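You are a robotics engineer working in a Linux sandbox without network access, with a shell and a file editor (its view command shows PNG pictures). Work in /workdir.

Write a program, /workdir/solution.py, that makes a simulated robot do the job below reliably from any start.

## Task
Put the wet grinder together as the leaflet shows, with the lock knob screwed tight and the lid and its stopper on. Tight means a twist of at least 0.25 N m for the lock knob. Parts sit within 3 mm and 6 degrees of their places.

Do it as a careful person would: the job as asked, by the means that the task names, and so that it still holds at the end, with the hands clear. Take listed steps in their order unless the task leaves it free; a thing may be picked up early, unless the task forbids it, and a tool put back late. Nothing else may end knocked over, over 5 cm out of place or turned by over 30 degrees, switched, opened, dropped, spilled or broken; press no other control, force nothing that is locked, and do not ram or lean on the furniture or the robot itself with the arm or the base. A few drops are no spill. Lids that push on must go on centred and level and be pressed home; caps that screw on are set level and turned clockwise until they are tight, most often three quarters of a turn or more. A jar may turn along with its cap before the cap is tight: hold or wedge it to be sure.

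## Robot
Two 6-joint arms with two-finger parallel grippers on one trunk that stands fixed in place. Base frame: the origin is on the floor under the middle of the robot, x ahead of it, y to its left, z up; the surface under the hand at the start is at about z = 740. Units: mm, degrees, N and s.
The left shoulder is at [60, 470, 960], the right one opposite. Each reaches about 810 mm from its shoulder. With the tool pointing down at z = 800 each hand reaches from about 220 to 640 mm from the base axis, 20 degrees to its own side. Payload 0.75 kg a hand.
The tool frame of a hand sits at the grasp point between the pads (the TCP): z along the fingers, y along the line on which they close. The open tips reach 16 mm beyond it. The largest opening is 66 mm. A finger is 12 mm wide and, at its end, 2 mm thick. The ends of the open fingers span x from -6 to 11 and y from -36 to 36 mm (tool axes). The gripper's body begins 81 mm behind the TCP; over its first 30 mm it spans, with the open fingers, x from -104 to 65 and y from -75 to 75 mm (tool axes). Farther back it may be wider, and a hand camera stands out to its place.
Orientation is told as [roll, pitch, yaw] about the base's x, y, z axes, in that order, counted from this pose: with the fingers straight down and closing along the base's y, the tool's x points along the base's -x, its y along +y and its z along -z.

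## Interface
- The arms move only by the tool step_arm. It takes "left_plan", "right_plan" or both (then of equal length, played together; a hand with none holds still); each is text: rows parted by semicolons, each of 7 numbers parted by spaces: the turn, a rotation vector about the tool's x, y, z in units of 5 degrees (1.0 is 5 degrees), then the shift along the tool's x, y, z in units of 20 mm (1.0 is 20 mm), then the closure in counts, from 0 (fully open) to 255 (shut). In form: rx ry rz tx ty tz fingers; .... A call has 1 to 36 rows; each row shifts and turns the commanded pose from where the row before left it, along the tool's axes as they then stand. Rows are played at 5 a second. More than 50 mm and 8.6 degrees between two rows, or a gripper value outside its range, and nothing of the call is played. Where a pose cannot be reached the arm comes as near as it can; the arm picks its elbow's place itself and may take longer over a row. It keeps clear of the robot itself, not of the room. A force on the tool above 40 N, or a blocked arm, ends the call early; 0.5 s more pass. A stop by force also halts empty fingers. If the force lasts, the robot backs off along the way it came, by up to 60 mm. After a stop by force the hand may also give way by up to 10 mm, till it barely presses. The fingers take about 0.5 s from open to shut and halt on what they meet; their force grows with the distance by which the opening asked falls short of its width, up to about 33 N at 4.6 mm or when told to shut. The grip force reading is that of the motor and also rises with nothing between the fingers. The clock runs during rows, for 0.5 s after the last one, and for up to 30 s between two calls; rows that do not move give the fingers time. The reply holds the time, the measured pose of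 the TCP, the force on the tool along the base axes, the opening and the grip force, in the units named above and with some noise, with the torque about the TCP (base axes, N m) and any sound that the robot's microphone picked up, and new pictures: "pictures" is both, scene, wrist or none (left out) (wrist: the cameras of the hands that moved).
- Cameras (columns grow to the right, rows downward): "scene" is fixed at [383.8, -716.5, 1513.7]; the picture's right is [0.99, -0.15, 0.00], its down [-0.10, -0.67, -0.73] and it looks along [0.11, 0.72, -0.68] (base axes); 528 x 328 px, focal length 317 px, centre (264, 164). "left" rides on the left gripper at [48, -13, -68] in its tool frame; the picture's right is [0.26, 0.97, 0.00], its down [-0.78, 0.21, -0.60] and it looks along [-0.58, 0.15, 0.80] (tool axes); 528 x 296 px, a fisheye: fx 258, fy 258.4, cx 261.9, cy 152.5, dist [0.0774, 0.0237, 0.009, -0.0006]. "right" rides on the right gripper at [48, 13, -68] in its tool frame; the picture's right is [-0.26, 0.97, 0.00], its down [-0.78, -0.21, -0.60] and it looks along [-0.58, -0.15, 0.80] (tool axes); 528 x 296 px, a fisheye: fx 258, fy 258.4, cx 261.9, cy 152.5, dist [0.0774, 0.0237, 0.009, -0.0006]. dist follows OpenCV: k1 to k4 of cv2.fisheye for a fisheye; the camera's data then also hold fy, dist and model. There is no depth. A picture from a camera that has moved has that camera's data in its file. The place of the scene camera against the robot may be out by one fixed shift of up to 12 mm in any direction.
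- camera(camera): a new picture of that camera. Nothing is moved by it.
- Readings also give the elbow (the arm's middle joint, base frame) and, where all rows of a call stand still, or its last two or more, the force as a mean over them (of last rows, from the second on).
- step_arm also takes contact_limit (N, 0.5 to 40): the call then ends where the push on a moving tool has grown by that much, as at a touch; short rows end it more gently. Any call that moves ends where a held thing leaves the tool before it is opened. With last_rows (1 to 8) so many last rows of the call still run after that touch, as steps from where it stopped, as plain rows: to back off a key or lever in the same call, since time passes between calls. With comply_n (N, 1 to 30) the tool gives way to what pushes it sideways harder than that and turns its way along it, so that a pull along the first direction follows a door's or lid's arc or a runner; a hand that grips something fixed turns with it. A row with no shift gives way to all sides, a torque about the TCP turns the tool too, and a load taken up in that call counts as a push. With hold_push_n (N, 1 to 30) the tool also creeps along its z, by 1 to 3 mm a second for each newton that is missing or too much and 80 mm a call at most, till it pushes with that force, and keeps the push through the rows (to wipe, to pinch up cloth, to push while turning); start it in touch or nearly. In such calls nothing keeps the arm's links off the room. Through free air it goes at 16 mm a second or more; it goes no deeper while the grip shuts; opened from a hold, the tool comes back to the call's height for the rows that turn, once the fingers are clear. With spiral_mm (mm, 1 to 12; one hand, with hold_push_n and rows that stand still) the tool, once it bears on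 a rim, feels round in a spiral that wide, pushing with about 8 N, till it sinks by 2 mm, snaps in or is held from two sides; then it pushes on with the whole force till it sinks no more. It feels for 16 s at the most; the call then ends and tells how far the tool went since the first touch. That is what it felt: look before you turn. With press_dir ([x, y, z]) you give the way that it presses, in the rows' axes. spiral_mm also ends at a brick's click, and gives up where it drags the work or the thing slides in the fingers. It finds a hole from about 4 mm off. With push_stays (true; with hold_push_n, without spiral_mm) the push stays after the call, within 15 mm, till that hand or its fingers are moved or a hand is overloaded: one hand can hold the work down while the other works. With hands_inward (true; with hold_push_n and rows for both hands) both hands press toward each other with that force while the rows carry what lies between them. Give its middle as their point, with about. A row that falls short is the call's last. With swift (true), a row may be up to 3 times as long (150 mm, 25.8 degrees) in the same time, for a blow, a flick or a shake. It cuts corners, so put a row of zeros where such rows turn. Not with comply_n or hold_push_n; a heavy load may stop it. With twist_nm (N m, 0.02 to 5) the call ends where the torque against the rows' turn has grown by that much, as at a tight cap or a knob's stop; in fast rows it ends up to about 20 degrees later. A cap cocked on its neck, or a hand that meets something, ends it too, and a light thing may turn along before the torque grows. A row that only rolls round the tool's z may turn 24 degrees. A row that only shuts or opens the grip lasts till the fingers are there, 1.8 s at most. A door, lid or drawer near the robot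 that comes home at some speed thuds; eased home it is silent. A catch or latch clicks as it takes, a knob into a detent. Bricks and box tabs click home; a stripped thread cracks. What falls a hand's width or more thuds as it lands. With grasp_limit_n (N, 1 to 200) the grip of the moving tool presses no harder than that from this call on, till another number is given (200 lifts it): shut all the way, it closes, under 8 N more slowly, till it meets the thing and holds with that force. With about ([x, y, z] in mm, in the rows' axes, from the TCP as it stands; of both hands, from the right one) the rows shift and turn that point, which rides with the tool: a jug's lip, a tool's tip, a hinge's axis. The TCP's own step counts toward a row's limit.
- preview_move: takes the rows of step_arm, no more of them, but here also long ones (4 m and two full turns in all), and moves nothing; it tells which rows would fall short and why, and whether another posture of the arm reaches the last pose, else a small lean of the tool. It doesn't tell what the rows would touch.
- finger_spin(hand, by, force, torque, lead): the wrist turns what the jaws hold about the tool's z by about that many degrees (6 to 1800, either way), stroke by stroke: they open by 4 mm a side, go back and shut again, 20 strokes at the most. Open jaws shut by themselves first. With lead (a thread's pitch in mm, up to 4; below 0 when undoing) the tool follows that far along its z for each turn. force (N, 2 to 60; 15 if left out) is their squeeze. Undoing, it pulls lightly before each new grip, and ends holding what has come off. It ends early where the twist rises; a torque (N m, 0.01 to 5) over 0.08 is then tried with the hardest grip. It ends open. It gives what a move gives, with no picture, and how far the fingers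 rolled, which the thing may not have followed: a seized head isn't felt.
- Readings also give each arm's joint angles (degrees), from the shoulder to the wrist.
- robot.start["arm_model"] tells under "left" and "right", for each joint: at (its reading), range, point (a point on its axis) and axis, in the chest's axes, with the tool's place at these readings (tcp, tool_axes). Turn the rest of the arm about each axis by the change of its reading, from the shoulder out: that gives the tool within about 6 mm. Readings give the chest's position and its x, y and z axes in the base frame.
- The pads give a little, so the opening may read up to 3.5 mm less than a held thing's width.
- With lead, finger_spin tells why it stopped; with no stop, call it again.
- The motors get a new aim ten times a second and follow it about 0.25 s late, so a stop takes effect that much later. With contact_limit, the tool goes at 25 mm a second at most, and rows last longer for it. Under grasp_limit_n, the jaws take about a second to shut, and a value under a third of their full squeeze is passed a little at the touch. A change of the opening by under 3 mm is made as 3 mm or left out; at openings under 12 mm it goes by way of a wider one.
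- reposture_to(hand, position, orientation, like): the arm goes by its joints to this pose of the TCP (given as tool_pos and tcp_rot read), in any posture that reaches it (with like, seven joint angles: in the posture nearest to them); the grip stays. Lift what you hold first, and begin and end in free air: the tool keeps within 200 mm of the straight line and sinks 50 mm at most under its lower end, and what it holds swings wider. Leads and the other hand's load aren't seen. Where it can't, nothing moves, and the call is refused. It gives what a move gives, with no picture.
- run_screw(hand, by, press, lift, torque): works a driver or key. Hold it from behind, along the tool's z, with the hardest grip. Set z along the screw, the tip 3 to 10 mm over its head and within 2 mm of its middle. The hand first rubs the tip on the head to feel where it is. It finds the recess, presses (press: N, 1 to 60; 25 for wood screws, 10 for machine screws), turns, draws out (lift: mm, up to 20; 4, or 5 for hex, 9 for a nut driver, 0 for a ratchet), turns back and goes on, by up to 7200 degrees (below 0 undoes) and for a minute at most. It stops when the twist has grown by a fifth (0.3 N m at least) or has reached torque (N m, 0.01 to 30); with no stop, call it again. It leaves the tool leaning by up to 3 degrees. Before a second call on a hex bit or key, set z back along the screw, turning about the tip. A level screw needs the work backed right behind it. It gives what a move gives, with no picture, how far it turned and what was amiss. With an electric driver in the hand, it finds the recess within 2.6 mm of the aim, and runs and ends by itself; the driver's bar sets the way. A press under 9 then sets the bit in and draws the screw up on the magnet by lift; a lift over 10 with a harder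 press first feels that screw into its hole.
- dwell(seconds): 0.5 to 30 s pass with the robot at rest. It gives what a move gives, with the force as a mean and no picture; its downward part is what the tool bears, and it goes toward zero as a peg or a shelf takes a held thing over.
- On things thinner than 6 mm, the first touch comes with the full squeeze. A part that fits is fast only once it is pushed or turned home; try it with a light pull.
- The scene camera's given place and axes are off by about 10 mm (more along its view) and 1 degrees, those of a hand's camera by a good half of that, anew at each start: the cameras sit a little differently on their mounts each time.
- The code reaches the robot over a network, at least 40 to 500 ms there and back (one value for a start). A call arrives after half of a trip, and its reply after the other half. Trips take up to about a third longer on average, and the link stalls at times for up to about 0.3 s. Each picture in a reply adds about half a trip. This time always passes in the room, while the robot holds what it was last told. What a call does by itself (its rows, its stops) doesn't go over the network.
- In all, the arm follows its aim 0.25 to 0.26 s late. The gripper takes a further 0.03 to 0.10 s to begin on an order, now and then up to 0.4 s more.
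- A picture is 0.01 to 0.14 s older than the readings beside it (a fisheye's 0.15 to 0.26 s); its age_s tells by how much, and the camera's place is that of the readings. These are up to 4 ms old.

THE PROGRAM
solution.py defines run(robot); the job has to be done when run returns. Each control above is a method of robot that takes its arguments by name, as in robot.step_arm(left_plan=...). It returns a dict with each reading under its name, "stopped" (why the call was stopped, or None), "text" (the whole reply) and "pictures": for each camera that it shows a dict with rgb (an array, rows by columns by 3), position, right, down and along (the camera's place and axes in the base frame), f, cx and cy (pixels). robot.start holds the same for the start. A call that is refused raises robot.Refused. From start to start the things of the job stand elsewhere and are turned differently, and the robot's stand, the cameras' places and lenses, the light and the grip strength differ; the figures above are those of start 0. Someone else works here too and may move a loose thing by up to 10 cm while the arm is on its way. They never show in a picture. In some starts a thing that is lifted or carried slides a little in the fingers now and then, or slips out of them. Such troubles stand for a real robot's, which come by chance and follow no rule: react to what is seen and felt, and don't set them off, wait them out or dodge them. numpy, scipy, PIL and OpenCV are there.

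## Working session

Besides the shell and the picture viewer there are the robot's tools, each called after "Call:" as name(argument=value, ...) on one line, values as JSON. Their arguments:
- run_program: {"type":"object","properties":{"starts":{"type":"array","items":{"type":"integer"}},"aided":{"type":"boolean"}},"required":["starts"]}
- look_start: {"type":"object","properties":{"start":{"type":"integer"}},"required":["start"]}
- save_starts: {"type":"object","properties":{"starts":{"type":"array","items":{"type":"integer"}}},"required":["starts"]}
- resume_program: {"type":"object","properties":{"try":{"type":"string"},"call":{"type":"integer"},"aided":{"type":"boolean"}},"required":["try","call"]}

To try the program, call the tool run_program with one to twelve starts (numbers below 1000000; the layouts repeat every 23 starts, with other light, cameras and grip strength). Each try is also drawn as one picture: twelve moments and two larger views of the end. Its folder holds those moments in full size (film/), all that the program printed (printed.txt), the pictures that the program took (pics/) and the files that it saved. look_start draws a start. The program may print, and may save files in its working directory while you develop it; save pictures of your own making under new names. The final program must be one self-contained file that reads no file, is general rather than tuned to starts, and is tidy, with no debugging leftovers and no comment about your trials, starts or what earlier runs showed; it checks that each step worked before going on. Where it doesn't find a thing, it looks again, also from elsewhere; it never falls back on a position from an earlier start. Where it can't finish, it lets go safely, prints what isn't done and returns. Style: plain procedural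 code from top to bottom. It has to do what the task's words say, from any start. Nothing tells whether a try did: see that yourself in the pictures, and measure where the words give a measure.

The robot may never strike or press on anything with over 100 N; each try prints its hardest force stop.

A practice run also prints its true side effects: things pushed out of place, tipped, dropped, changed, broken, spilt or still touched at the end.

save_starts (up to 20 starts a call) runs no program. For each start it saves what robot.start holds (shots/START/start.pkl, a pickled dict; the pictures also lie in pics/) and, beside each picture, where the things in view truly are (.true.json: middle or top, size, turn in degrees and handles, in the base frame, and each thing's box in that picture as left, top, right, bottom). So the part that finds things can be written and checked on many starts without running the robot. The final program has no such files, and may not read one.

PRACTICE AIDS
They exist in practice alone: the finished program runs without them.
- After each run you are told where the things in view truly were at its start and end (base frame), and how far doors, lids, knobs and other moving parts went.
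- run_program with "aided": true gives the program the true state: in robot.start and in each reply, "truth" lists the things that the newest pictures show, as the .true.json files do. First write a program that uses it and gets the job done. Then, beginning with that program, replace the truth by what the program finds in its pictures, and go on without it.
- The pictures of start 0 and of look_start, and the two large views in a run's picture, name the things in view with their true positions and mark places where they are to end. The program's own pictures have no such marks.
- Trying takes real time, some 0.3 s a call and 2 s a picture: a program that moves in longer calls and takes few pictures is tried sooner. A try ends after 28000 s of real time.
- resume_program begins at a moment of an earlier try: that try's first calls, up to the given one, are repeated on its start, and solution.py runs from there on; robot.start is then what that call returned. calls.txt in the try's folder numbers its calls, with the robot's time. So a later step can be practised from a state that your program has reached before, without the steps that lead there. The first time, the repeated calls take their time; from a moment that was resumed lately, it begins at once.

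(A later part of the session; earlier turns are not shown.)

View /workdir/runs/031_start42/film.png

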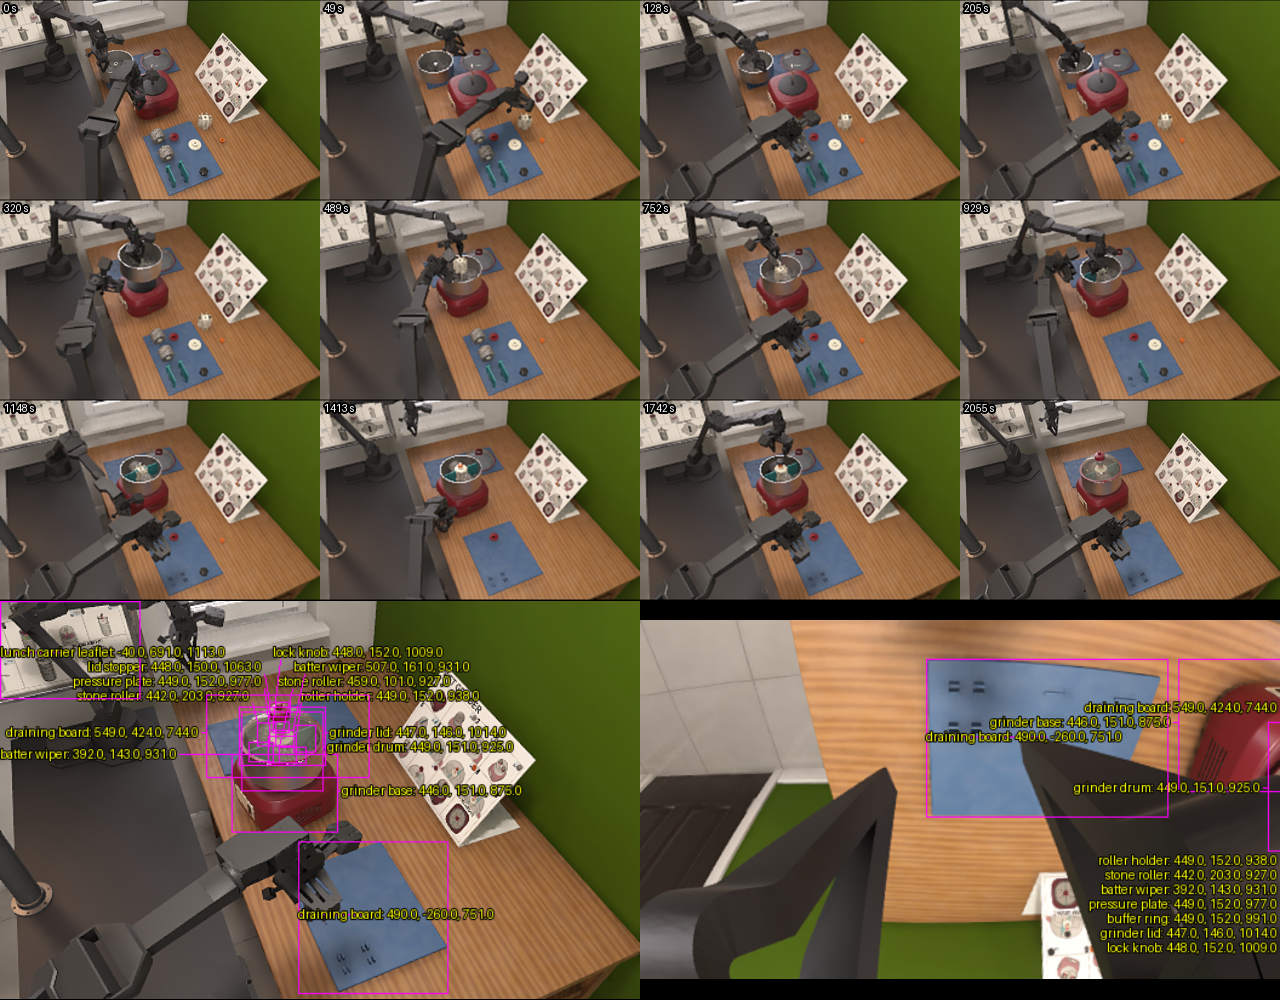

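```bash
cd /workdir && cat /tmp/q.py /tmp/tx.py /tmp/vw.py; sed -n 1,40p runs/031_start42/printed.txt | cut -c1-200; echo ------41; sed -n '20,45p;185,215p' runs/031_start41/printed.txt | cut -c1-200
```

```text
exec(open('/workdir/dv.py').read())
run,h,a,b=sys.argv[1],sys.argv[2],int(sys.argv[3]),int(sys.argv[4])
L=load(run); restart(L)
for n,k in L:
    if k.get('state') and k.get('n',0)<=b: vars(state).update(k['state'])
    if 'left_tool_pos' in k['reply'] and a<=k.get('n',0)<=b and n!='checkpoint' and (h+'_plan' in k['args'] or k['args'].get('hand')==h):
        take_readings(k['reply']); A=state.arms[h]
        print(k['n'],n[:4],len(k['args'].get(h+'_plan','').split(';')),tool_pose(h)[:3,3].round(1),A.q.round(0),'lag',(k['aims'][h]-A.q).round(1),A.force.round(0),A.opening,(k['reply']['stopped'] or '')[:60])
exec(open('/workdir/dv.py').read())
L=load(sys.argv[1]); ns=[int(x) for x in sys.argv[2].split(',')]
for n,k in L:
    if k.get('n') in ns and 'text' in k['reply']:
        print('##',k['n'],n,{a:(v if not isinstance(v,str) else v[:150]) for a,v in k['args'].items()})
        print('\n'.join(l for l in k['reply']['text'].split('\n') if not l.startswith(('right_','chest'))))
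"vw.py RUN n1,n2.. [k]: pictures with the believed poses drawn"
exec(open('/workdir/dv.py').read())
L,V=session(sys.argv[1],'none'); ns=[int(x) for x in sys.argv[2].split(',')]; names=sys.argv[3].split(',') if len(sys.argv)>3 and sys.argv[3] else []; k=float(sys.argv[4]) if len(sys.argv)>4 else 1.5
ims=[]
for v in V:
    if v.n in ns:
        state.poses=dict(v.poses); P=dict(v.poses); P.update({n:true_tool(h,v.hands[h][0])@g for h,(n,g) in v.held.items()})
        ims.append(label(draw(v,[(n,P[n]) for n in names if n in P],k),'%d %s'%(v.n,v.hand)))
        print(v.n,v.hand,{n:pp(P[n]).round(1).tolist() for n in names if n in P})
sheet(ims,2)
== stock: call 28 t 67 cpu 42 wall 199
   [40] fit base in locate_base by llrr: 0.63 d [ 0.3 -0.7 -0.8  0.1  0.   0.6]
   [40] fit base in locate_base by llrr: 0.63 d [ 0.1  0.  -0.1  0.   0.   0.1]
   [40] fit post in locate_base by llrr: 0.53 d [-0.1  0.8  0.1 -0.   0.1  0. ]
   [40] plan_drag [-55.55  45.81  -0.  ] from [496.7 109.9 739.4  91.1   0.2]
   [46] fit post in draw_base by l: 0.63 d [ 1.1 -0.3  0.1 -0.1  0.   0. ]
   [49] close_on left post opening 14.6
   [61] draw_base [444.2 154.6 739.5  91.1   0.2]
   [73] fit base in locate_base by llrr: 0.59 d [ 6.1 -5.7 -0.1  0.  -0.1  8.6]
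   [73] fit base in locate_base by llrr: 0.60 d [ 0.1 -0.  -0.1  0.  -0.1  0.2]
   [73] fit post in locate_base by llrr: 0.52 d [-0.2  0.6  0.1 -0.   0.1 -0. ]
   [73] plan_drag [-9.27  7.62 -0.  ] from [450.2 149.5 739.4  99.8   0.1]
== base: call 73 t 184 cpu 44 wall 340
   [79] fit drum in confirm by l: 0.59 d [ 0.4 -0.   0.2  0.3  0.3 -0. ]
   [81] fit drum in confirm by l: 0.57 d [ 0.2  0.3  0.3  0.   0.1 -0. ]
   [87] stopped: stopped in row 3 (left hand): the force on the tool passed its limit at 40 N (the readings are from after the stop); the commanded pose is now the measured one
   [88] close_on left drum opening 25.1
   [89] stopped: stopped in row 7 (left hand): the held thing left the tool; the commanded pose is now the measured one
Trouble: the drum slipped out of the left hand.
== trouble 89: call 89 t 214 cpu 44 wall 378
   [103] search drum [379.2 421.4 748.5   0.    0.2] 0.72
   [107] fit drum in confirm by l: 0.57 d [ 0.6  0.1 -0.1  0.3  0.4  0. ]
   [109] fit drum in confirm by l: 0.55 d [ 0.1  0.2  0.3  0.  -0.  -0. ]
   [115] close_on left drum opening 24.8
   [117] fit drum in measure_grasp by l: 0.51 d [ 1.2  0.3  0.9 -0.4 -1.1  0.2]
== drum held: call 117 t 266 cpu 46 wall 441
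   [130] fit drum in measure_grasp by rrl: 0.43 d [-1.1  0.4 -0.8  0.   0.4  0.2]
   [130] fit drum in misplacement by r: 0.50 d [-1.5 -0.7  0.2  0.   0.   0. ]
   [130] fit post in misplacement by r: 0.64 d [-1.9 -0.  -1.9 -0.  -0.  -0. ]
   [130] fit drum in misplacement by r: 0.38 d [-0.7 -0.5  0.  -0.  -0.   0. ]
   [130] fit post in misplacement by r: 0.63 d [-0.1  0.   0.9  0.   0.  -0. ]
   [130] fit drum in misplacement by l: 0.49 d [ 0.1 -0.  -0.   0.   0.   0. ]
   [130] fit post in misplacement by l: 0.00 d [0. 0. 0. 0. 0. 0.]
   error [ 0.05 -0.51  0.57] views 60 apart
== drum lined up: call 130 t 296 cpu 48 wall 497
   [141] at 131 aside [0. 0.] miss [-0.2  0.2 -0.6 -1.6 -1.5 -0.1] short 0.0 push -0.4
   [165] at 90 aside [0. 0.] miss [-0.4 -0.5  0.7 -2.2 -2.  -0.2] short 0.0 push -2.8
   [192] on: height 2.3 push 8.0 [-1.49  0.63 -2.33 -0.38 -0.01 -0.16]
   [197] fit drum in check_seat by l: 0.59 d [ 1.2 -0.5  1.2 -0.   0.1  0.1]
== drum on: call 197 t 373 cpu 49 wall 633
------41
   [121] fit drum in measure_grasp by rrl: 0.41 d [-1.9  0.5  0.2  0.   0.2  0.1]
   [121] fit drum in misplacement by r: 0.52 d [-0.2 -0.8  0.8 -0.  -0.   0. ]
   [121] fit post in misplacement by r: 0.52 d [ 0.3 -0.4  0.1  0.  -0.  -0. ]
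   [121] fit drum in misplacement by r: 0.51 d [ 4.   3.3 -0.1 -0.   0.   0. ]
   [121] fit post in misplacement by r: 0.62 d [-0.  -0.1  0.  -0.  -0.  -0. ]
   [121] fit drum in misplacement by l: 0.49 d [ 0.2 -0.  -0.  -0.   0.   0. ]
   [121] fit post in misplacement by l: 0.00 d [0. 0. 0. 0. 0. 0.]
   error [-0.07  0.7   1.08] views 69 apart
== drum lined up: call 121 t 242 cpu 66 wall 462
   [133] at 131 aside [0. 0.] miss [ 0.2 -0.1 -0.9 -1.7 -1.7  0.1] short 0.0 push -0.3
   [150] at 90 aside [0. 0.] miss [-0.4  0.1  0.  -2.2 -2.  -0.3] short 0.0 push -0.3
   [174] on: height 8.5 push 6.1 [-0.74  0.43 -8.46  0.11 -0.3  -0.03]
   [178] on: height 7.9 push 12.0 [-1.06  0.45 -7.88  0.03 -0.11  0.01]
Trouble: the drum stays 8 mm too high.
== trouble 178: call 178 t 288 cpu 67 wall 557
   [190] fit drum in measure_grasp by rrl: 0.45 d [ 3.  -0.3  6.1 -0.1 -0.4 -0.2]
   [190] fit drum in misplacement by r: 0.45 d [-0.5 -2.2 -2.4  0.   0.   0. ]
   [190] fit post in misplacement by r: 0.57 d [ 0.2 -0.1 -0.4  0.  -0.   0. ]
   [190] fit drum in misplacement by r: 0.54 d [ 4.6  2.8 -0.6 -0.  -0.  -0. ]
   [190] fit post in misplacement by r: 0.61 d [ 0.2 -0.2  0.2 -0.  -0.  -0. ]
   [190] fit drum in misplacement by l: 0.53 d [-0.9  0.4 -0.1 -0.  -0.  -0. ]
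   [190] fit post in misplacement by l: 0.00 d [0. 0. 0. 0. 0. 0.]
   error [-0.08 -0.03 -0.52] views 68 apart
== drum lined up: call 190 t 312 cpu 69 wall 608
   [195] at 131 aside [0. 0.] miss [ 0.4 -0.2  1.2 -0.8 -0.9 -0.2] short 0.0 push -5.0
   [213] at 90 aside [0. 0.] miss [-0.3 -0.1 -1.1 -1.5 -1.4 -0.1] short 0.0 push 0.6
   [755] at 40 aside [0. 0.] miss [ 0.1  0.1 -1.7 -1.1 -0.8 -0.2] short 0.0 push 1.2
   [764] on: height 3.0 push -0.1 [ 0.42 -0.   -3.78 -0.51 -0.19 -0.03]
   [769] fit plate in check_seat by l: 0.51 d [-1.1  0.3  1.  -0.2 -0.2 -0.1]
== plate on: call 769 t 1057 cpu 116 wall 1951
   [775] fit ring in confirm by r: 0.76 d [-0.  -0.3  0.   0.  -0.  -0. ]
   [777] fit ring in confirm by r: 0.75 d [-0.3 -0.  -0.   0.  -0.  -0. ]
   [783] close_on right ring opening 22.9
   [785] fit ring in measure_grasp by r: 0.75 d [-0.2 -0.2  0.5  0.2  0.5 -0.1]
   [788] fit ring in measure_grasp by r: 0.66 d [-0.2 -0.1  0.3  0.2 -0.6 -0. ]
   [805] fit ring in confirm by l: 0.01 d [ 0.3 -0.3  0.  -0.   0.   0. ]
Trouble: the ring is not where it was.
== trouble 805: call 805 t 1113 cpu 121 wall 2039
   [825] fit board in find_again by rrr: 0.28 d [ 3.9 -2.   0.5  0.4  0.3  0.4]
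   [825] search ring [316.   30.4 753.5  59.2  91.7] 0.06
   [887] search ring [ 262.3 -136.1  740.2   -0.     0. ] 0.27
   [952] search ring [ 607.9 -387.9  759.8  100.3   90. ] 0.04
   [1016] search ring [ 600.4 -372.3  748.     0.     0. ] 0.05
   [1069] stopped: stopped in row 8 (left hand): the arm was blocked (forearm on something outside); the commanded pose is now the measured one
Trouble: the left arm was stopped on its way.
== trouble 1070: call 1070 t 1651 cpu 151 wall 2697
   [1086] fit board in find_again by rrr: 0.32 d [-0.4  0.3  0.2  0.1  0.2  0. ]
   [1086] search ring [ 261.9 -136.3  740.2    0.     0. ] 0.28
   [1096] search ring [ 261.9 -136.2  739.6   -0.     0. ] 0.45
   [1102] fit ring in confirm by l: 0.46 d [-0.1 -0.3  0.   0.   0.   0. ]
   [1104] fit ring in confirm by l: 0.27 d [-0.1  0.  -0.   0.  -0.  -0. ]
   [1113] close_on left ring opening 23.3
   [1115] fit ring in measure_grasp by l: 0.22 d [-0.5  0.4  0.2 -0.2  0.1  0.1]
== ring held: call 1115 t 1731 cpu 159 wall 2804
   [1129] fit ring in measure_grasp by rrl: 0.52 d [-0.   0.  -0.   0.1 -1.3 -0. ]
   [1129] fit ring in misplacement by r: 0.58 d [ 0.1 -0.1  1.4 -0.  -0.  -0. ]
   [1129] fit post in misplacement by r: 0.52 d [ 0.   0.1  0.4 -0.  -0.  -0. ]
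```

```bash
cd /workdir && echo ---35; sed -n '165,185p' runs/031_start35/printed.txt | cut -c1-200; echo ---37; sed -n '10,30p;140,185p' runs/031_start37/printed.txt | cut -c1-200; echo ---40;  sed -n '80,96p;203,222p' runs/031_start40/printed.txt | cut -c1-200; echo ---42;  sed -n '200,222p' runs/031_start42/printed.txt | cut -c1-200
```

```text
---35
   [667] fit plate in misplacement by l: 0.55 d [-0.  0.  0. -0. -0.  0.]
   [667] fit post in misplacement by l: 0.00 d [0. 0. 0. 0. 0. 0.]
   error [ 0.81 -1.02 -1.44] views 85 apart
== plate lined up: call 667 t 948 cpu 104 wall 1776
   [679] at 40 aside [0. 0.] miss [-0.2  0.4 -0.7 -0.2 -1.   0.1] short 0.0 push -1.7
   [690] on: height 3.0 push -0.9 [ 0.25 -0.14 -3.18  0.06 -0.68  0.14]
   [695] fit plate in check_seat by l: 0.54 d [-1.5  1.2  1.3 -0.3  0.2  0.1]
== plate on: call 695 t 974 cpu 104 wall 1827
   [701] fit ring in confirm by r: 0.00 d [-0. -0.  0.  0. -0. -0.]
Trouble: the ring is not where it was.
== trouble 701: call 701 t 988 cpu 108 wall 1845
   [715] fit board in find_again by rrr: 0.42 d [ 0.2  0.  -0.2  0.1 -0.2  0.1]
   [715] fit stopper in find_again by rrr: 0.39 d [ 1.3  1.  -0.   0.  -0.  -0. ]
   [715] fit knob in find_again by rrr: 0.60 d [ 0.7 -0.2  0.2 -0.9 -0.3 -0.8]
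   [715] search ring [ 577.6 -239.9  747.9   -0.     0. ] 0.63
   [719] fit ring in confirm by r: 0.74 d [-0.4  0.  -0.   0.  -0.  -0. ]
   [721] fit ring in confirm by r: 0.75 d [-0.   0.1  0.1 -0.  -0.   0. ]
   [731] close_on right ring opening 23.4
   [733] fit ring in measure_grasp by r: 0.74 d [-0.2 -0.2  0.1  0.2  0.9 -0. ]
   [736] fit ring in measure_grasp by r: 0.54 d [ 0.1  0.  -0.   0.2 -0.1 -0. ]
   [753] fit ring in confirm by l: 0.58 d [-0.9 -0.1 -0.1 -0.  -0.  -0. ]
---37
   [73] fit base in locate_base by llrr: 0.59 d [ 0.1 -0.  -0.1  0.   0.  -0.1]
   [73] fit post in locate_base by llrr: 0.57 d [-0.  -0.1  0.2  0.  -0.1  0. ]
   [73] plan_drag [ 0. -0.  0.] from [442.7 156.  740.1  -5.3   0.3]
== base: call 73 t 163 cpu 47 wall 313
   [79] fit drum in confirm by l: 0.58 d [-0.7  0.9 -0.3 -0.1 -0.2 -0. ]
   [81] fit drum in confirm by l: 0.48 d [-0.4 -0.2 -0.   0.1 -0.   0. ]
   [89] close_on left drum opening 25.8
   [90] stopped: stopped in row 6 (left hand): the held thing left the tool; the commanded pose is now the measured one
Trouble: the drum slipped out of the left hand.
== trouble 90: call 90 t 189 cpu 47 wall 353
   [104] fit lid in find_again by lll: 0.53 d [-0.4 -0.1 -0.1  0.2  0.6 -0. ]
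   [104] search drum [381.2 462.2 748.4  -0.    0.2] 0.67
   [108] fit drum in confirm by l: 0.55 d [-1.   0.5 -0.4 -0.  -0.1 -0. ]
   [110] fit drum in confirm by l: 0.47 d [-0.1 -0.2 -0.4 -0.1  0.1  0. ]
   [118] close_on left drum opening 25.8
   [120] fit drum in measure_grasp by l: 0.42 d [-0.4  0.1  0.9  0.1 -0.9 -0.2]
== drum held: call 120 t 234 cpu 48 wall 415
   [133] fit drum in measure_grasp by rrl: 0.38 d [ 2.5 -0.5  5.3  0.8  3.3  0.6]
   [133] fit drum in misplacement by r: 0.47 d [ 0.4 -1.   0.9 -0.  -0.  -0. ]
   [133] fit post in misplacement by r: 0.67 d [-0.1  0.3  1.  -0.  -0.  -0. ]
   [133] fit drum in misplacement by r: 0.39 d [-0.2 -0.5 -0.4  0.  -0.  -0. ]
   [594] fit wiper 2 in hand_over by l: 0.63 d [-0.5  1.1  0.3  0.2 -0.3 -0.1]
   [596] fit wiper 2 in hand_over by l: 0.54 d [-0.1  0.   0.3  0.3 -0.1  0. ]
   [599] close_on left wiper 2 opening 3.9
   [605] fit wiper 2 in measure_grasp by l: 0.43 d [ 0.6  0.1 -0.4  0.1  0.3  0.1]
== wiper 2 held: call 607 t 884 cpu 86 wall 1569
   [620] fit wiper 2 in measure_grasp by rrl: 0.40 d [ 0.6 -0.  -1.9  0.1 -0.1 -0.4]
   [620] fit wiper 2 in misplacement by r: 0.38 d [-0.1 -0.3  0.9 -0.   0.  -0. ]
   [620] fit holder in misplacement by r: 0.15 d [-0.9  0.   1.   0.  -0.  -0. ]
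   [620] fit wiper 2 in misplacement by r: 0.51 d [-0.4 -0.3  0.3  0.   0.   0. ]
   [620] fit holder in misplacement by r: 0.26 d [-0.6  0.5  1.1 -0.  -0.  -0. ]
   [620] fit wiper 2 in misplacement by l: 0.28 d [ 0.1 -0.1  0.4 -0.  -0.  -0. ]
   [620] fit holder in misplacement by l: 0.04 d [-0.7 -0.1 -0.  -0.   0.  -0. ]
   error [-0.16 -1.24 -0.27] views 60 apart
== wiper 2 lined up: call 620 t 907 cpu 90 wall 1615
   [636] at 52 aside [0. 0.] miss [ 0.2 -0.3  1.  -0.6 -0.9 -0.2] short 0.0 push -1.1
   [654] on: height 0.5 push 6.5 [ 0.9   0.84 -0.5  -0.38 -0.03 -0.13]
   [659] fit wiper 2 in check_seat by l: 0.34 d [-0.1  1.8  8.6 -0.7 -0.1 -0.3]
Trouble: the wiper 2 sits too high.
== trouble 659: call 659 t 945 cpu 91 wall 1716
   [673] fit wiper 2 in confirm by l: 0.38 d [-0.5 -6.1 -0.1  0.   0.   0. ]
   [675] fit wiper 2 in confirm by l: 0.29 d [-0.1 -1.2 -0.1 -0.   0.  -0. ]
   [683] close_on left wiper 2 opening 3.9
   [685] fit wiper 2 in measure_grasp by l: 0.04 d [-0.  -0.1  0.   0.1 -0.   0. ]
== wiper 2 held: call 685 t 977 cpu 92 wall 1760
   [698] fit wiper 2 in measure_grasp by rrl: 0.31 d [-7.3  0.   5.9  0.3 -0.5 -0.3]
   [698] fit wiper 2 in misplacement by r: 0.29 d [-0.  -0.  -0.2 -0.   0.   0. ]
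   [698] fit holder in misplacement by r: 0.14 d [-0.1 -0.   1.  -0.  -0.  -0. ]
   [698] fit wiper 2 in misplacement by r: 0.30 d [-0.1  0.1 -0.1 -0.   0.   0. ]
   [698] fit holder in misplacement by r: 0.20 d [-0.5  0.6  1.  -0.  -0.  -0. ]
   [698] fit wiper 2 in misplacement by l: 0.33 d [-0.  -0.1  0.  -0.   0.  -0. ]
   [698] fit holder in misplacement by l: 0.08 d [-0.1  0.3  0.1  0.  -0.  -0. ]
   error [-0.06  0.16 -0.18] views 61 apart
== wiper 2 lined up: call 698 t 1000 cpu 96 wall 1824
   [710] at 52 aside [0. 0.] miss [-0.3 -0.3  0.2  0.3 -1.1  0. ] short 0.0 push 0.1
   [727] on: height 0.0 push 7.8 [-1.34  0.28 -0.04  0.57 -0.55 -0.1 ]
   [732] fit wiper 2 in check_seat by l: 0.60 d [-2.2  0.3 -0.7  0.2  4.2  0. ]
== wiper 2 on: call 732 t 1033 cpu 97 wall 1904
   [738] fit plate in confirm by r: 0.64 d [-0.1  0.2  0.1  0.  -0.8  0. ]
   [740] fit plate in confirm by r: 0.62 d [0.  0.2 0.2 0.1 0.6 0. ]
   [746] close_on right plate opening 26.2
   [748] fit plate in measure_grasp by r: 0.60 d [ 0.5 -0.1 -0.2  0.   0.6  0. ]
   [751] fit plate in measure_grasp by r: 0.66 d [ 0.  -0.   0.3  0.   0.2  0. ]
   [766] fit plate in confirm by l: 0.65 d [ 1.2 -0.3 -0.2 -0.   0.  -0. ]
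   [768] fit plate in confirm by l: 0.62 d [ 0.1  0.4 -0.1 -0.   0.  -0. ]
   [775] close_on left plate opening 26.7
   [777] fit plate in measure_grasp by l: 0.58 d [-0.1  0.1 -0.3  0.4 -0.3 -0.1]
---40
== roller 1 on: call 358 t 532 cpu 75 wall 960
   [364] fit roller 2 in confirm by r: 0.56 d [-0.1  0.8  0.1 -0.1 -0.   0.4]
   [366] fit roller 2 in confirm by r: 0.55 d [ 0.2  0.1  0.1 -0.1  0.  -0.1]
   [374] close_on right roller 2 opening 49.8
   [375] stopped: stopped in row 5 (right hand): the held thing left the tool; the commanded pose is now the measured one
Trouble: the roller 2 slipped out of the right hand.
== trouble 375: call 375 t 557 cpu 77 wall 995
   [389] fit board in find_again by rrr: 0.35 d [ 0.1 -1.1 -0.3  0.3 -0.   0.1]
   [389] fit stopper in find_again by rrr: 0.59 d [ 0.2  0.2 -0.   0.   0.1 -0. ]
   [389] search roller 2 [418.3 -92.3 782.1  92.5   0. ] 0.49
   [393] fit roller 2 in confirm by r: 0.55 d [ 0.   0.6  0.5 -0.1  0.   0.1]
   [395] fit roller 2 in confirm by r: 0.54 d [-0.   0.   0.2 -0.1  0.  -0.2]
   [401] close_on right roller 2 opening 49.8
   [403] fit roller 2 in measure_grasp by r: 0.48 d [-0.1 -0.1  0.1  0.1 -0.7 -0.1]
   [406] fit roller 2 in measure_grasp by r: 0.43 d [-0.   0.  -0.  -0.1  0.4 -0.1]
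   [410] fit roller 2 in hand_over by l: 0.26 d [1.  1.1 0.3 0.2 0.4 0.4]
   [412] fit roller 2 in hand_over by l: 0.23 d [-0.1  0.2  0.3  0.  -0.   0.2]
   [771] fit ring in check_seat by l: 0.65 d [ 1.2 -0.6 -0.3 -0.1 -0.4 -0. ]
== ring on: call 771 t 1155 cpu 114 wall 2063
   [777] fit knob in confirm by r: 0.43 d [ 0.8  0.7  0.6 -1.3 -0.3 -1.6]
   [779] fit knob in confirm by r: 0.47 d [-0.   0.2  0.5 -0.9 -1.1 -0.2]
   [786] close_on right knob opening 36.5
   [788] fit knob in measure_grasp by r: 0.38 d [-1.2 -0.2 -0.1 -0.  -1.5 -0. ]
   [790] stopped: stopped in row 6 (right hand): the held thing left the tool; the commanded pose is now the measured one
Trouble: the knob slipped out of the right hand.
== trouble 790: call 790 t 1185 cpu 117 wall 2108
   [804] fit board in find_again by rrr: 0.60 d [ 0.7  1.6 -0.4 -0.1 -0.3  0.1]
   [804] fit stopper in find_again by rrr: 0.56 d [ 0.5  0.2 -0.1 -0.   0.1  0. ]
   [804] search knob [ 489.7 -292.7  748.3    4.4    0. ] 0.54
   [808] fit knob in confirm by r: 0.37 d [-0.4  0.2  0.2  0.  -0.   0.6]
   [810] fit knob in confirm by r: 0.33 d [-0.3  0.2  0.3  0.  -0.  -0.1]
   [817] close_on right knob opening 36.5
   [819] fit knob in measure_grasp by r: 0.50 d [ 0.3 -0.  -0.5  0.  -0.4  0.7]
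   [822] fit knob in measure_grasp by r: 0.39 d [-0.1 -0.   0.1  0.3 -0.7  0.2]
   [840] fit knob in confirm by l: 0.58 d [ 1.7  0.9  0.4  0.  -0.  -0.4]
   [842] fit knob in confirm by l: 0.56 d [-0.1  0.   0.6 -0.  -0.  -0.1]
   [851] close_on left knob opening 37.2
---42
   [782] at 24 aside [0. 0.] miss [ 0.2 -0.4 -2.   0.1 -1.1  0.2] short 0.0 push -2.6
   [788] on: height 3.0 push -0.9 [-0.43 -0.47 -3.35  0.25 -0.67  0.14]
   [793] fit ring in check_seat by l: 0.72 d [ 0.8 -0.1  0.9  0.2 -0.4  0. ]
== ring on: call 793 t 1366 cpu 103 wall 2377
   [799] fit knob in confirm by r: 0.31 d [ 0.2  0.2  0.1 -0.  -0.  -0.6]
   [801] fit knob in confirm by r: 0.30 d [-0.2 -0.   0.3 -0.  -0.   0.1]
   [811] close_on right knob opening 36.9
   [813] fit knob in measure_grasp by r: 0.36 d [ 0.8 -0.2 -0.4  0.3  0.3 -0. ]
   [816] fit knob in measure_grasp by r: 0.47 d [-0.   0.1 -0.1  0.1 -0.1 -0.1]
   [831] fit knob in confirm by l: 0.00 d [ 0.1  0.1 -0.  -0.   0.   0.1]
Trouble: the knob is not where it was.
== trouble 831: call 831 t 1436 cpu 108 wall 2473
   [847] fit board in find_again by rrr: 0.30 d [ 3.4 -6.1  0.1  0.1  0.1 -0.3]
   [847] search knob [ 300.  -116.3  740.1   -0.8    0. ] 0.59
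   [853] fit knob in confirm by l: 0.62 d [ 0.9  1.2  0.5 -0.  -0.  -0.3]
   [855] fit knob in confirm by l: 0.58 d [-0.1  0.5  0.3 -0.  -0.   0.2]
   [861] close_on left knob opening 37.5
   [863] fit knob in measure_grasp by l: 0.54 d [ 0.1  0.3 -0.2 -0.2  1.3  0.1]
== knob held: call 863 t 1500 cpu 109 wall 2549
   [877] fit knob in measure_grasp by rrl: 0.40 d [-0.5  0.2  1.1 -1.  -1.9 -0.1]
   [877] fit knob in misplacement by r: 0.36 d [-2.3 -0.6  0.9 -0.   0.  -0. ]
   [877] fit post in misplacement by r: 0.56 d [-2.5  0.2  0.8 -0.  -0.  -0. ]
   [877] fit knob in misplacement by r: 0.39 d [ 0.1 -0.5 -0.1  0.   0.   0. ]
```

```bash
cd /workdir && export OMP_NUM_THREADS=1; python3 /tmp/q.py 031_start42 left 79 90; python3 /tmp/q.py 031_start42 left 107 117; python3 /tmp/q.py 031_start37 left 83 91;  python3 /tmp/tx.py 031_start42 87,88,89 | cut -c1-260
```

```text
79 step 2 [380.5 417.3 860.1] [  2.  -0. 135.  23.  32. -59.] lag [-0.2 -0.1  0.   0.1 -0.3 -0.2] [ 1. -1.  4.] 66.0 
80 step 3 [380.2 417.2 829.9] [  2.   5. 137.  28.  26. -64.] lag [ 0.2 -0.  -0.2  0.3 -0.  -0.5] [2. 2. 3.] 49.9 
81 step 2 [380.  417.2 829.7] [  2.   5. 137.  28.  26. -64.] lag [ 0.2 -0.  -0.2  0.3  0.  -0.5] [2. 0. 4.] 49.9 
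82 step 1 [379.8 416.9 825.2] [  2.   6. 137.  29.  26. -65.] lag [-0.  -0.1 -0.3 -0.3 -0.2  0.4] [ 0. -0.  2.] 49.9 
83 step 1 [380.7 417.  819.9] [  2.   7. 137.  30.  25. -67.] lag [ 0.  -0.3 -0.3 -0.8  0.   1.1] [ 0. -1.  3.] 49.9 
84 step 1 [379.5 417.9 814.9] [  2.   8. 137.  30.  25. -66.] lag [ 0.  -0.2 -0.3  0.1 -0.3 -0.2] [-1.  0.  2.] 49.9 
85 step 1 [380.4 417.9 811.2] [  2.   9. 137.  31.  24. -67.] lag [-0.1  0.  -0.3  0.2 -0.  -0.6] [1. 0. 4.] 49.9 
86 step 1 [381.2 418.2 809.6] [  2.   9. 137.  32.  23. -68.] lag [ 0.1 -0.3  0.2  0.5 -0.3 -0.7] [ 2. -0.  3.] 49.9 
87 step 3 [375.3 417.4 805.1] [  2.  10. 138.  31.  23. -68.] lag [-0.2 -0.6 -0.5  0.7 -0.1 -1. ] [-0.  1. -4.] 25.1 stopped in row 3 (left hand): the force on the tool passed i
88 step 4 [375.3 417.4 805.2] [  2.  10. 138.  32.  23. -68.] lag [ 0.   0.  -0.1 -0.3  0.   0.3] [ 2.  0. -6.] 25.1 
89 step 7 [392.5 415.6 876.1] [  3.  -2. 134.  22.  32. -57.] lag [ 0.1 -0.2 -0.7 -0.9  0.8  1.1] [2. 0. 0.] 0.0 stopped in row 7 (left hand): the held thing left the tool; 
90 repo 1 [392.2 415.6 875.9] [  3.  -2. 134.  22.  32. -57.] lag [-0.  -0.6 -0.5  0.4 -0.2 -0.2] [ 0.  1. -2.] 0.0 
107 step 2 [380.7 420.4 859.7] [  1.   0. 135.  24.  33. -60.] lag [-0.4 -1.1  0.1  0.3 -0.4 -0.6] [ 4. -1. -2.] 66.0 
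108 step 3 [381.6 421.1 829.8] [  1.   5. 137.  29.  27. -65.] lag [ 0.3 -0.1 -0.1 -0.   0.  -0.4] [ 1. -0.  3.] 49.9 
109 step 2 [380.2 421.  828.3] [  1.   6. 137.  29.  27. -66.] lag [ 0.3 -0.3 -0.1  0.  -0.2 -0.1] [-1.  1.  3.] 49.9 
110 step 1 [380.8 420.8 823.8] [  1.   6. 137.  30.  26. -67.] lag [-0.  -0.1 -0.1 -0.1 -0.1  0.2] [ 0. -0.  3.] 49.9 
111 step 1 [381.7 420.9 820.1] [  1.   7. 137.  30.  25. -68.] lag [-0.  -0.1  0.1  0.3 -0.4 -0.3] [ 1. -1.  4.] 49.9 
112 step 1 [380.6 421.1 815.3] [  1.   8. 137.  32.  24. -69.] lag [ 0.  -0.2 -0.  -0.3 -0.1  0.4] [ 2. -1.  4.] 49.9 
113 step 1 [381.1 421.4 810.3] [  1.   9. 137.  33.  24. -71.] lag [-0.  -0.3 -0.  -0.1  0.   0.3] [ 1. -0.  4.] 49.9 
114 step 3 [380.3 421.2 809.7] [  1.   9. 137.  33.  24. -70.] lag [-0.1 -0.3 -0.1  0.2  0.  -0.1] [-2. -1.  1.] 24.8 
115 step 4 [380.3 421.2 809.7] [  1.   9. 137.  33.  24. -70.] lag [-0.  -0.4 -0.   0.1 -0.1 -0. ] [-2.  0.  1.] 24.8 
116 step 7 [382.7 421.4 860.5] [  1.   0. 134.  22.  34. -59.] lag [ 0.2 -2.6 -1.9  0.3 -0.1  0.5] [  1.   1. -22.] 24.5 
117 step 2 [383.  421.5 861.7] [  1.   0. 134.  22.  34. -58.] lag [ 0.2 -2.4 -1.8  0.4 -0.2  0.2] [  3.   0. -21.] 24.5 
83 step 1 [386.2 460.  822.8] [ -3.   5. 139.  24.  20. -45.] lag [ 0.  -0.1  0.   0.3 -0.1 -0.6] [1. 0. 4.] 49.5 
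84 step 1 [386.2 460.1 818.2] [ -3.   6. 139.  25.  19. -47.] lag [ 0.   0.  -0.2  0.3  0.  -0.5] [2. 0. 4.] 49.5 
85 step 1 [386.4 460.  814. ] [ -3.   7. 139.  26.  18. -48.] lag [-0.   0.  -0.1  0.9 -0.3 -1.2] [-0. -0.  4.] 49.5 
86 step 1 [387.  459.9 809.9] [ -3.   8. 139.  28.  17. -50.] lag [ 0.   0.   0.1  0.5 -0.5 -0.8] [ 2. -0.  3.] 49.5 
87 step 1 [386.4 460.3 808.4] [ -3.   8. 139.  28.  16. -50.] lag [-0.1 -0.  -0.1  0.9 -0.1 -1.3] [2. 1. 3.] 49.5 
88 step 3 [386.2 460.4 807.8] [ -3.   8. 140.  30.  16. -53.] lag [ 0.2 -0.2 -0.2 -0.9 -0.1  1. ] [ 1. -0.  3.] 25.8 
89 step 4 [386.2 460.4 807.8] [ -3.   8. 140.  30.  16. -53.] lag [ 0.2 -0.2 -0.2 -0.9 -0.1  1. ] [ 2. -0.  2.] 25.8 
90 step 7 [398.  458.8 863.2] [ -3.  -1. 136.  19.  25. -41.] lag [-0.3 -2.5 -1.7 -1.2  1.9  1.4] [3. 0. 2.] 0.0 stopped in row 6 (left hand): the held thing left the tool; 
91 repo 1 [397.7 458.8 863. ] [ -3.  -1. 136.  19.  25. -41.] lag [ 0.  -0.6 -0.5  0.1 -0.1  0. ] [-2. -0. -1.] 0.0 
## 87 step_arm {'left_plan': '0.00000 0.00000 0.00000 0.00000 0.00000 0.00000 255; 0.00000 0.00000 0.00000 0.00000 0.00000 0.00000 255; 0.00000 0.00000 0.00000 0.00000 0.00000 0.00', 'grasp_limit_n': 200}
t: 209.6
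left_tool_pos: [372.3, 415.6, 803.1]
left_tcp_rot: [-1.2, -17.3, -41.8]
left_ft_force: [-0.3, 1.1, -3.5]
left_mean force: [0.75, 0.2, 5.66]
left_wrist_torque: [0.3, -0.22, 0.12]
left_opening: 25.1
left_grip_force: 23.3
left_joint angles: [2.5, 9.5, 0.0, 137.7, 31.4, 23.1, -67.5]
left_elbow: [168.1, 465.0, 1245.9]
left joints allow a turn about the tool's z of: [100.0, -240.0]
stops so far: 1, the hardest at 40 N
stopped in row 3 (left hand): the force on the tool passed its limit at 40 N (the readings are from after the stop); the commanded pose is now the measured one
## 88 step_arm {'left_plan': '0.00000 0.00000 0.00000 0.00000 0.00000 0.00000 255; 0.00000 0.00000 0.00000 0.00000 0.00000 0.00000 255; 0.00000 0.00000 0.00000 0.00000 0.00000 0.00'}
t: 211.3
left_tool_pos: [372.3, 415.6, 803.2]
left_tcp_rot: [-1.2, -17.4, -41.8]
left_ft_force: [1.5, 0.4, -5.8]
left_mean force: [0.36, 0.22, -5.39]
left_wrist_torque: [0.27, -0.29, 0.07]
left_opening: 25.1
left_grip_force: 23.1
left_joint angles: [2.5, 9.5, 0.0, 137.7, 31.4, 23.1, -67.5]
left_elbow: [168.1, 465.0, 1245.9]
left joints allow a turn about the tool's z of: [100.0, -240.0]
stops so far: 1, the hardest at 40 N
## 89 step_arm {'left_plan': '-0.43079 -0.58578 0.08668 -0.90411 0.45047 -0.87520 255; -0.09278 -0.09161 0.02742 -0.31609 0.15911 -0.36665 255; -0.01724 -0.00136 0.00363 -0.14501 0'}
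t: 214.0
left_tool_pos: [389.2, 415.1, 873.7]
left_tcp_rot: [2.0, -20.8, -42.6]
left_ft_force: [2.0, 0.2, 0.1]
left_wrist_torque: [-0.04, 0.08, -0.05]
left_opening: 0.0
left_grip_force: 18.8
left_joint angles: [2.5, -1.8, 0.0, 133.9, 22.0, 32.4, -56.8]
left_elbow: [110.0, 467.9, 1262.1]
left joints allow a turn about the tool's z of: [120.0, -230.0]
stops so far: 1, the hardest at 40 N
stopped in row 7 (left hand): the held thing left the tool; the commanded pose is now the measured one
```

```bash
cd /workdir && export OMP_NUM_THREADS=1; python3 /tmp/q.py 031_start41 left 1060 1072; python3 /tmp/tx.py 031_start41 1069 | cut -c1-260; python3 /tmp/q.py 031_start41 right 786 803;  python3 /tmp/vw.py 031_start41 805,815,820,825,1086,1096 ring 1.2
```

```text
1061 step 3 [ 297.6  399.  1080. ] [ 15. -24. 110.   2.  88.  -4.] lag [-0.  -0.5 -0.5  0.1 -0.1 -0.2] [ 0. -1.  0.] 65.7 
1062 repo 1 [ 297.2  399.3 1079.9] [ 15. -24. 110.   2.  88.  -5.] lag [ 0.  -0.4 -0.7  0.  -0.1  0. ] [-1.  0. -2.] 65.7 
1063 step 5 [304.8 397.5 957.4] [ 16. -16. 127.   2.  67.  -0.] lag [ 0.5  0.2 -0.4  0.   0.2  0.7] [2. 1. 3.] 65.7 
1064 step 2 [305.  397.4 955.7] [ 16. -16. 127.   2.  67.  -0.] lag [ 0.4  0.  -0.6  0.1  0.5  0.5] [2. 0. 3.] 65.7 
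1065 repo 1 [304.5 397.2 955.7] [ 16. -16. 127.   2.  67.  -0.] lag [ 0.  -0.5 -0.7 -0.1 -0.   0. ] [-2.  0. -2.] 65.7 
1066 step 18 [420.7 337.6 956.3] [ 20.   8. 100.   2.  71. 124.] lag [ 0.4 -0.3 -1.   0.  -0.1  0.6] [-7.  4. -1.] 65.7 
1067 step 2 [420.9 337.5 956.4] [ 20.   8. 100.   2.  71. 124.] lag [ 0.4 -0.4 -0.9  0.  -0.1  0.6] [-7.  4. -2.] 65.7 
1068 repo 1 [420.4 337.6 956.5] [ 20.   8. 100.   2.  72. 124.] lag [ 0.  -0.9 -0.6 -0.  -0.2  0. ] [-4.  2. -3.] 65.7 
1069 step 8 [427.6 474.9 936.2] [-20.  15. 104.  38.  80.  84.] lag [-5.6  0.6  0.3  5.1  1.5 -4.5] [-2. -0.  0.] 65.7 stopped in row 8 (left hand): the arm was blocked (forearm o
1070 step 3 [428.  474.6 937.5] [-20.  15. 103.  39.  81.  84.] lag [-0.  -0.7 -0.5  0.2  0.1 -0. ] [ 2.  0. -4.] 65.7 
1071 repo 1 [428.  474.5 938.5] [-20.  15. 103.  39.  81.  84.] lag [ 0.  -0.6 -0.6  0.2  0.2  0. ] [-5. -2.  0.] 65.7 
1072 step 4 [428.1 474.5 938.6] [-20.  15. 103.  39.  81.  84.] lag [ 0.  -0.6 -0.6  0.2  0.2  0. ] [-4. -1.  0.] 65.7 
## 1069 step_arm {'left_plan': '-0.82684 0.25251 -0.26069 -0.81693 -0.11804 0.51801 0; -0.94736 0.85490 -0.41320 -1.13379 -0.37226 0.28174 0; -0.81187 1.17543 -0.42351 -1.16013 -0.44'}
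t: 1649.6
left_tool_pos: [434.3, 476.6, 938.9]
left_tcp_rot: [21.8, 35.4, 124.5]
left_ft_force: [-1.7, -0.5, 0.1]
left_wrist_torque: [-0.13, -0.01, -0.05]
left_opening: 65.7
left_grip_force: 0.1
left_joint angles: [-20.1, 15.1, 0.0, 103.6, 38.5, 80.5, 84.1]
left_elbow: [186.9, 517.0, 1234.2]
left joints allow a turn about the tool's z of: [260.0, -90.0]
the left forearm leant on something, up to 20 N
stops so far: 1
stopped in row 8 (left hand): the arm was blocked (forearm on something outside); the commanded pose is now the measured one
786 repo 1 [ 585.2 -273.8  814.7] [ 20.  45.  68.   2.  56. -22.] lag [-0.  -1.2 -0.7  0.1  0.2 -0. ] [ 2.  1. -1.] 22.9 
787 step 15 [280.8 -74.4 807.9] [ 58.  30.  98.  10.  46. -71.] lag [ 0.3 -1.6 -0.3 -0.   0.  -0.3] [ 4.  8. -3.] 22.9 
788 step 2 [280.7 -74.6 807.9] [ 58.  30.  98.  10.  46. -71.] lag [ 0.3 -1.6 -0.4 -0.   0.1 -0.3] [ 5.  7. -3.] 22.9 
789 step 3 [280.8 -74.6 771.6] [ 58.  35.  98.  11.  42. -72.] lag [ 0.4 -0.4 -0.5 -0.2 -0.1  0.1] [-2. -3.  3.] 22.9 
790 step 1 [281.8 -75.1 768.5] [ 58.  35.  98.  11.  41. -72.] lag [ 0.  -0.3 -0.6  0.1  0.1 -0.3] [-2. -3.  3.] 22.9 
791 step 1 [281.8 -75.5 765. ] [ 58.  36.  98.  11.  41. -72.] lag [ 0.  -0.4 -0.6  0.6  0.  -0.4] [-1. -3.  3.] 22.9 
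792 step 1 [280.  -75.1 762. ] [ 58.  36.  98.  11.  41. -72.] lag [-0.  -0.4 -0.6  0.3 -0.2 -0.3] [-2. -3.  2.] 22.9 
793 step 1 [280.9 -73.4 759.5] [ 58.  37.  98.  12.  40. -72.] lag [ 0.  -0.4 -0.5 -0.   0.1 -0.2] [-1. -1.  4.] 22.9 
794 step 1 [281.  -73.6 758. ] [ 58.  37.  98.  12.  40. -73.] lag [ 0.  -0.3 -0.5 -0.4  0.1  0.1] [-2. -4.  7.] 22.9 
795 step 1 [280.9 -73.6 757.8] [ 58.  37.  98.  11.  40. -72.] lag [-0.2 -0.  -0.5  0.  -0.1 -0.2] [-3. -4.  6.] 22.9 
796 step 3 [280.7 -73.7 758.1] [ 58.  37.  98.  11.  40. -72.] lag [ 0.  -1.  -0.4  0.  -0.1  0. ] [-1. -2.  0.] 22.9 
797 step 3 [279.8 -73.5 758.5] [ 58.  37.  98.  11.  40. -72.] lag [-0.1 -0.9 -0.4 -0.  -0.3  0. ] [-2. -2.  0.] 47.9 
798 repo 1 [280.2 -73.1 758.6] [ 58.  37.  98.  11.  40. -72.] lag [ 0.  -0.9 -0.5 -0.   0.3  0.1] [ 1.  2. -0.] 47.9 
799 step 5 [280.1 -73.9 807.3] [ 58.  31.  97.  10.  47. -70.] lag [ 0.1 -1.8 -0.9  0.1  0.1  0. ] [ 0. -0. -6.] 47.9 
800 repo 1 [279.8 -74.1 807.5] [ 58.  31.  97.  10.  47. -70.] lag [ 0.  -0.9 -0.5  0.  -0.1  0. ] [-0. -0. -0.] 47.9 
801 step 16 [ 300.4 -399.4 1080.7] [ 18. -23. 109.  -3.  88.   1.] lag [-0.4 -1.   0.  -0.  -0.1  0.3] [4. 1. 2.] 47.9 
805 left {'ring': [281.1, -73.3, 740.0, 80.0, 0.0]}
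825 right {}
1086 right {}
1096 right {}
```

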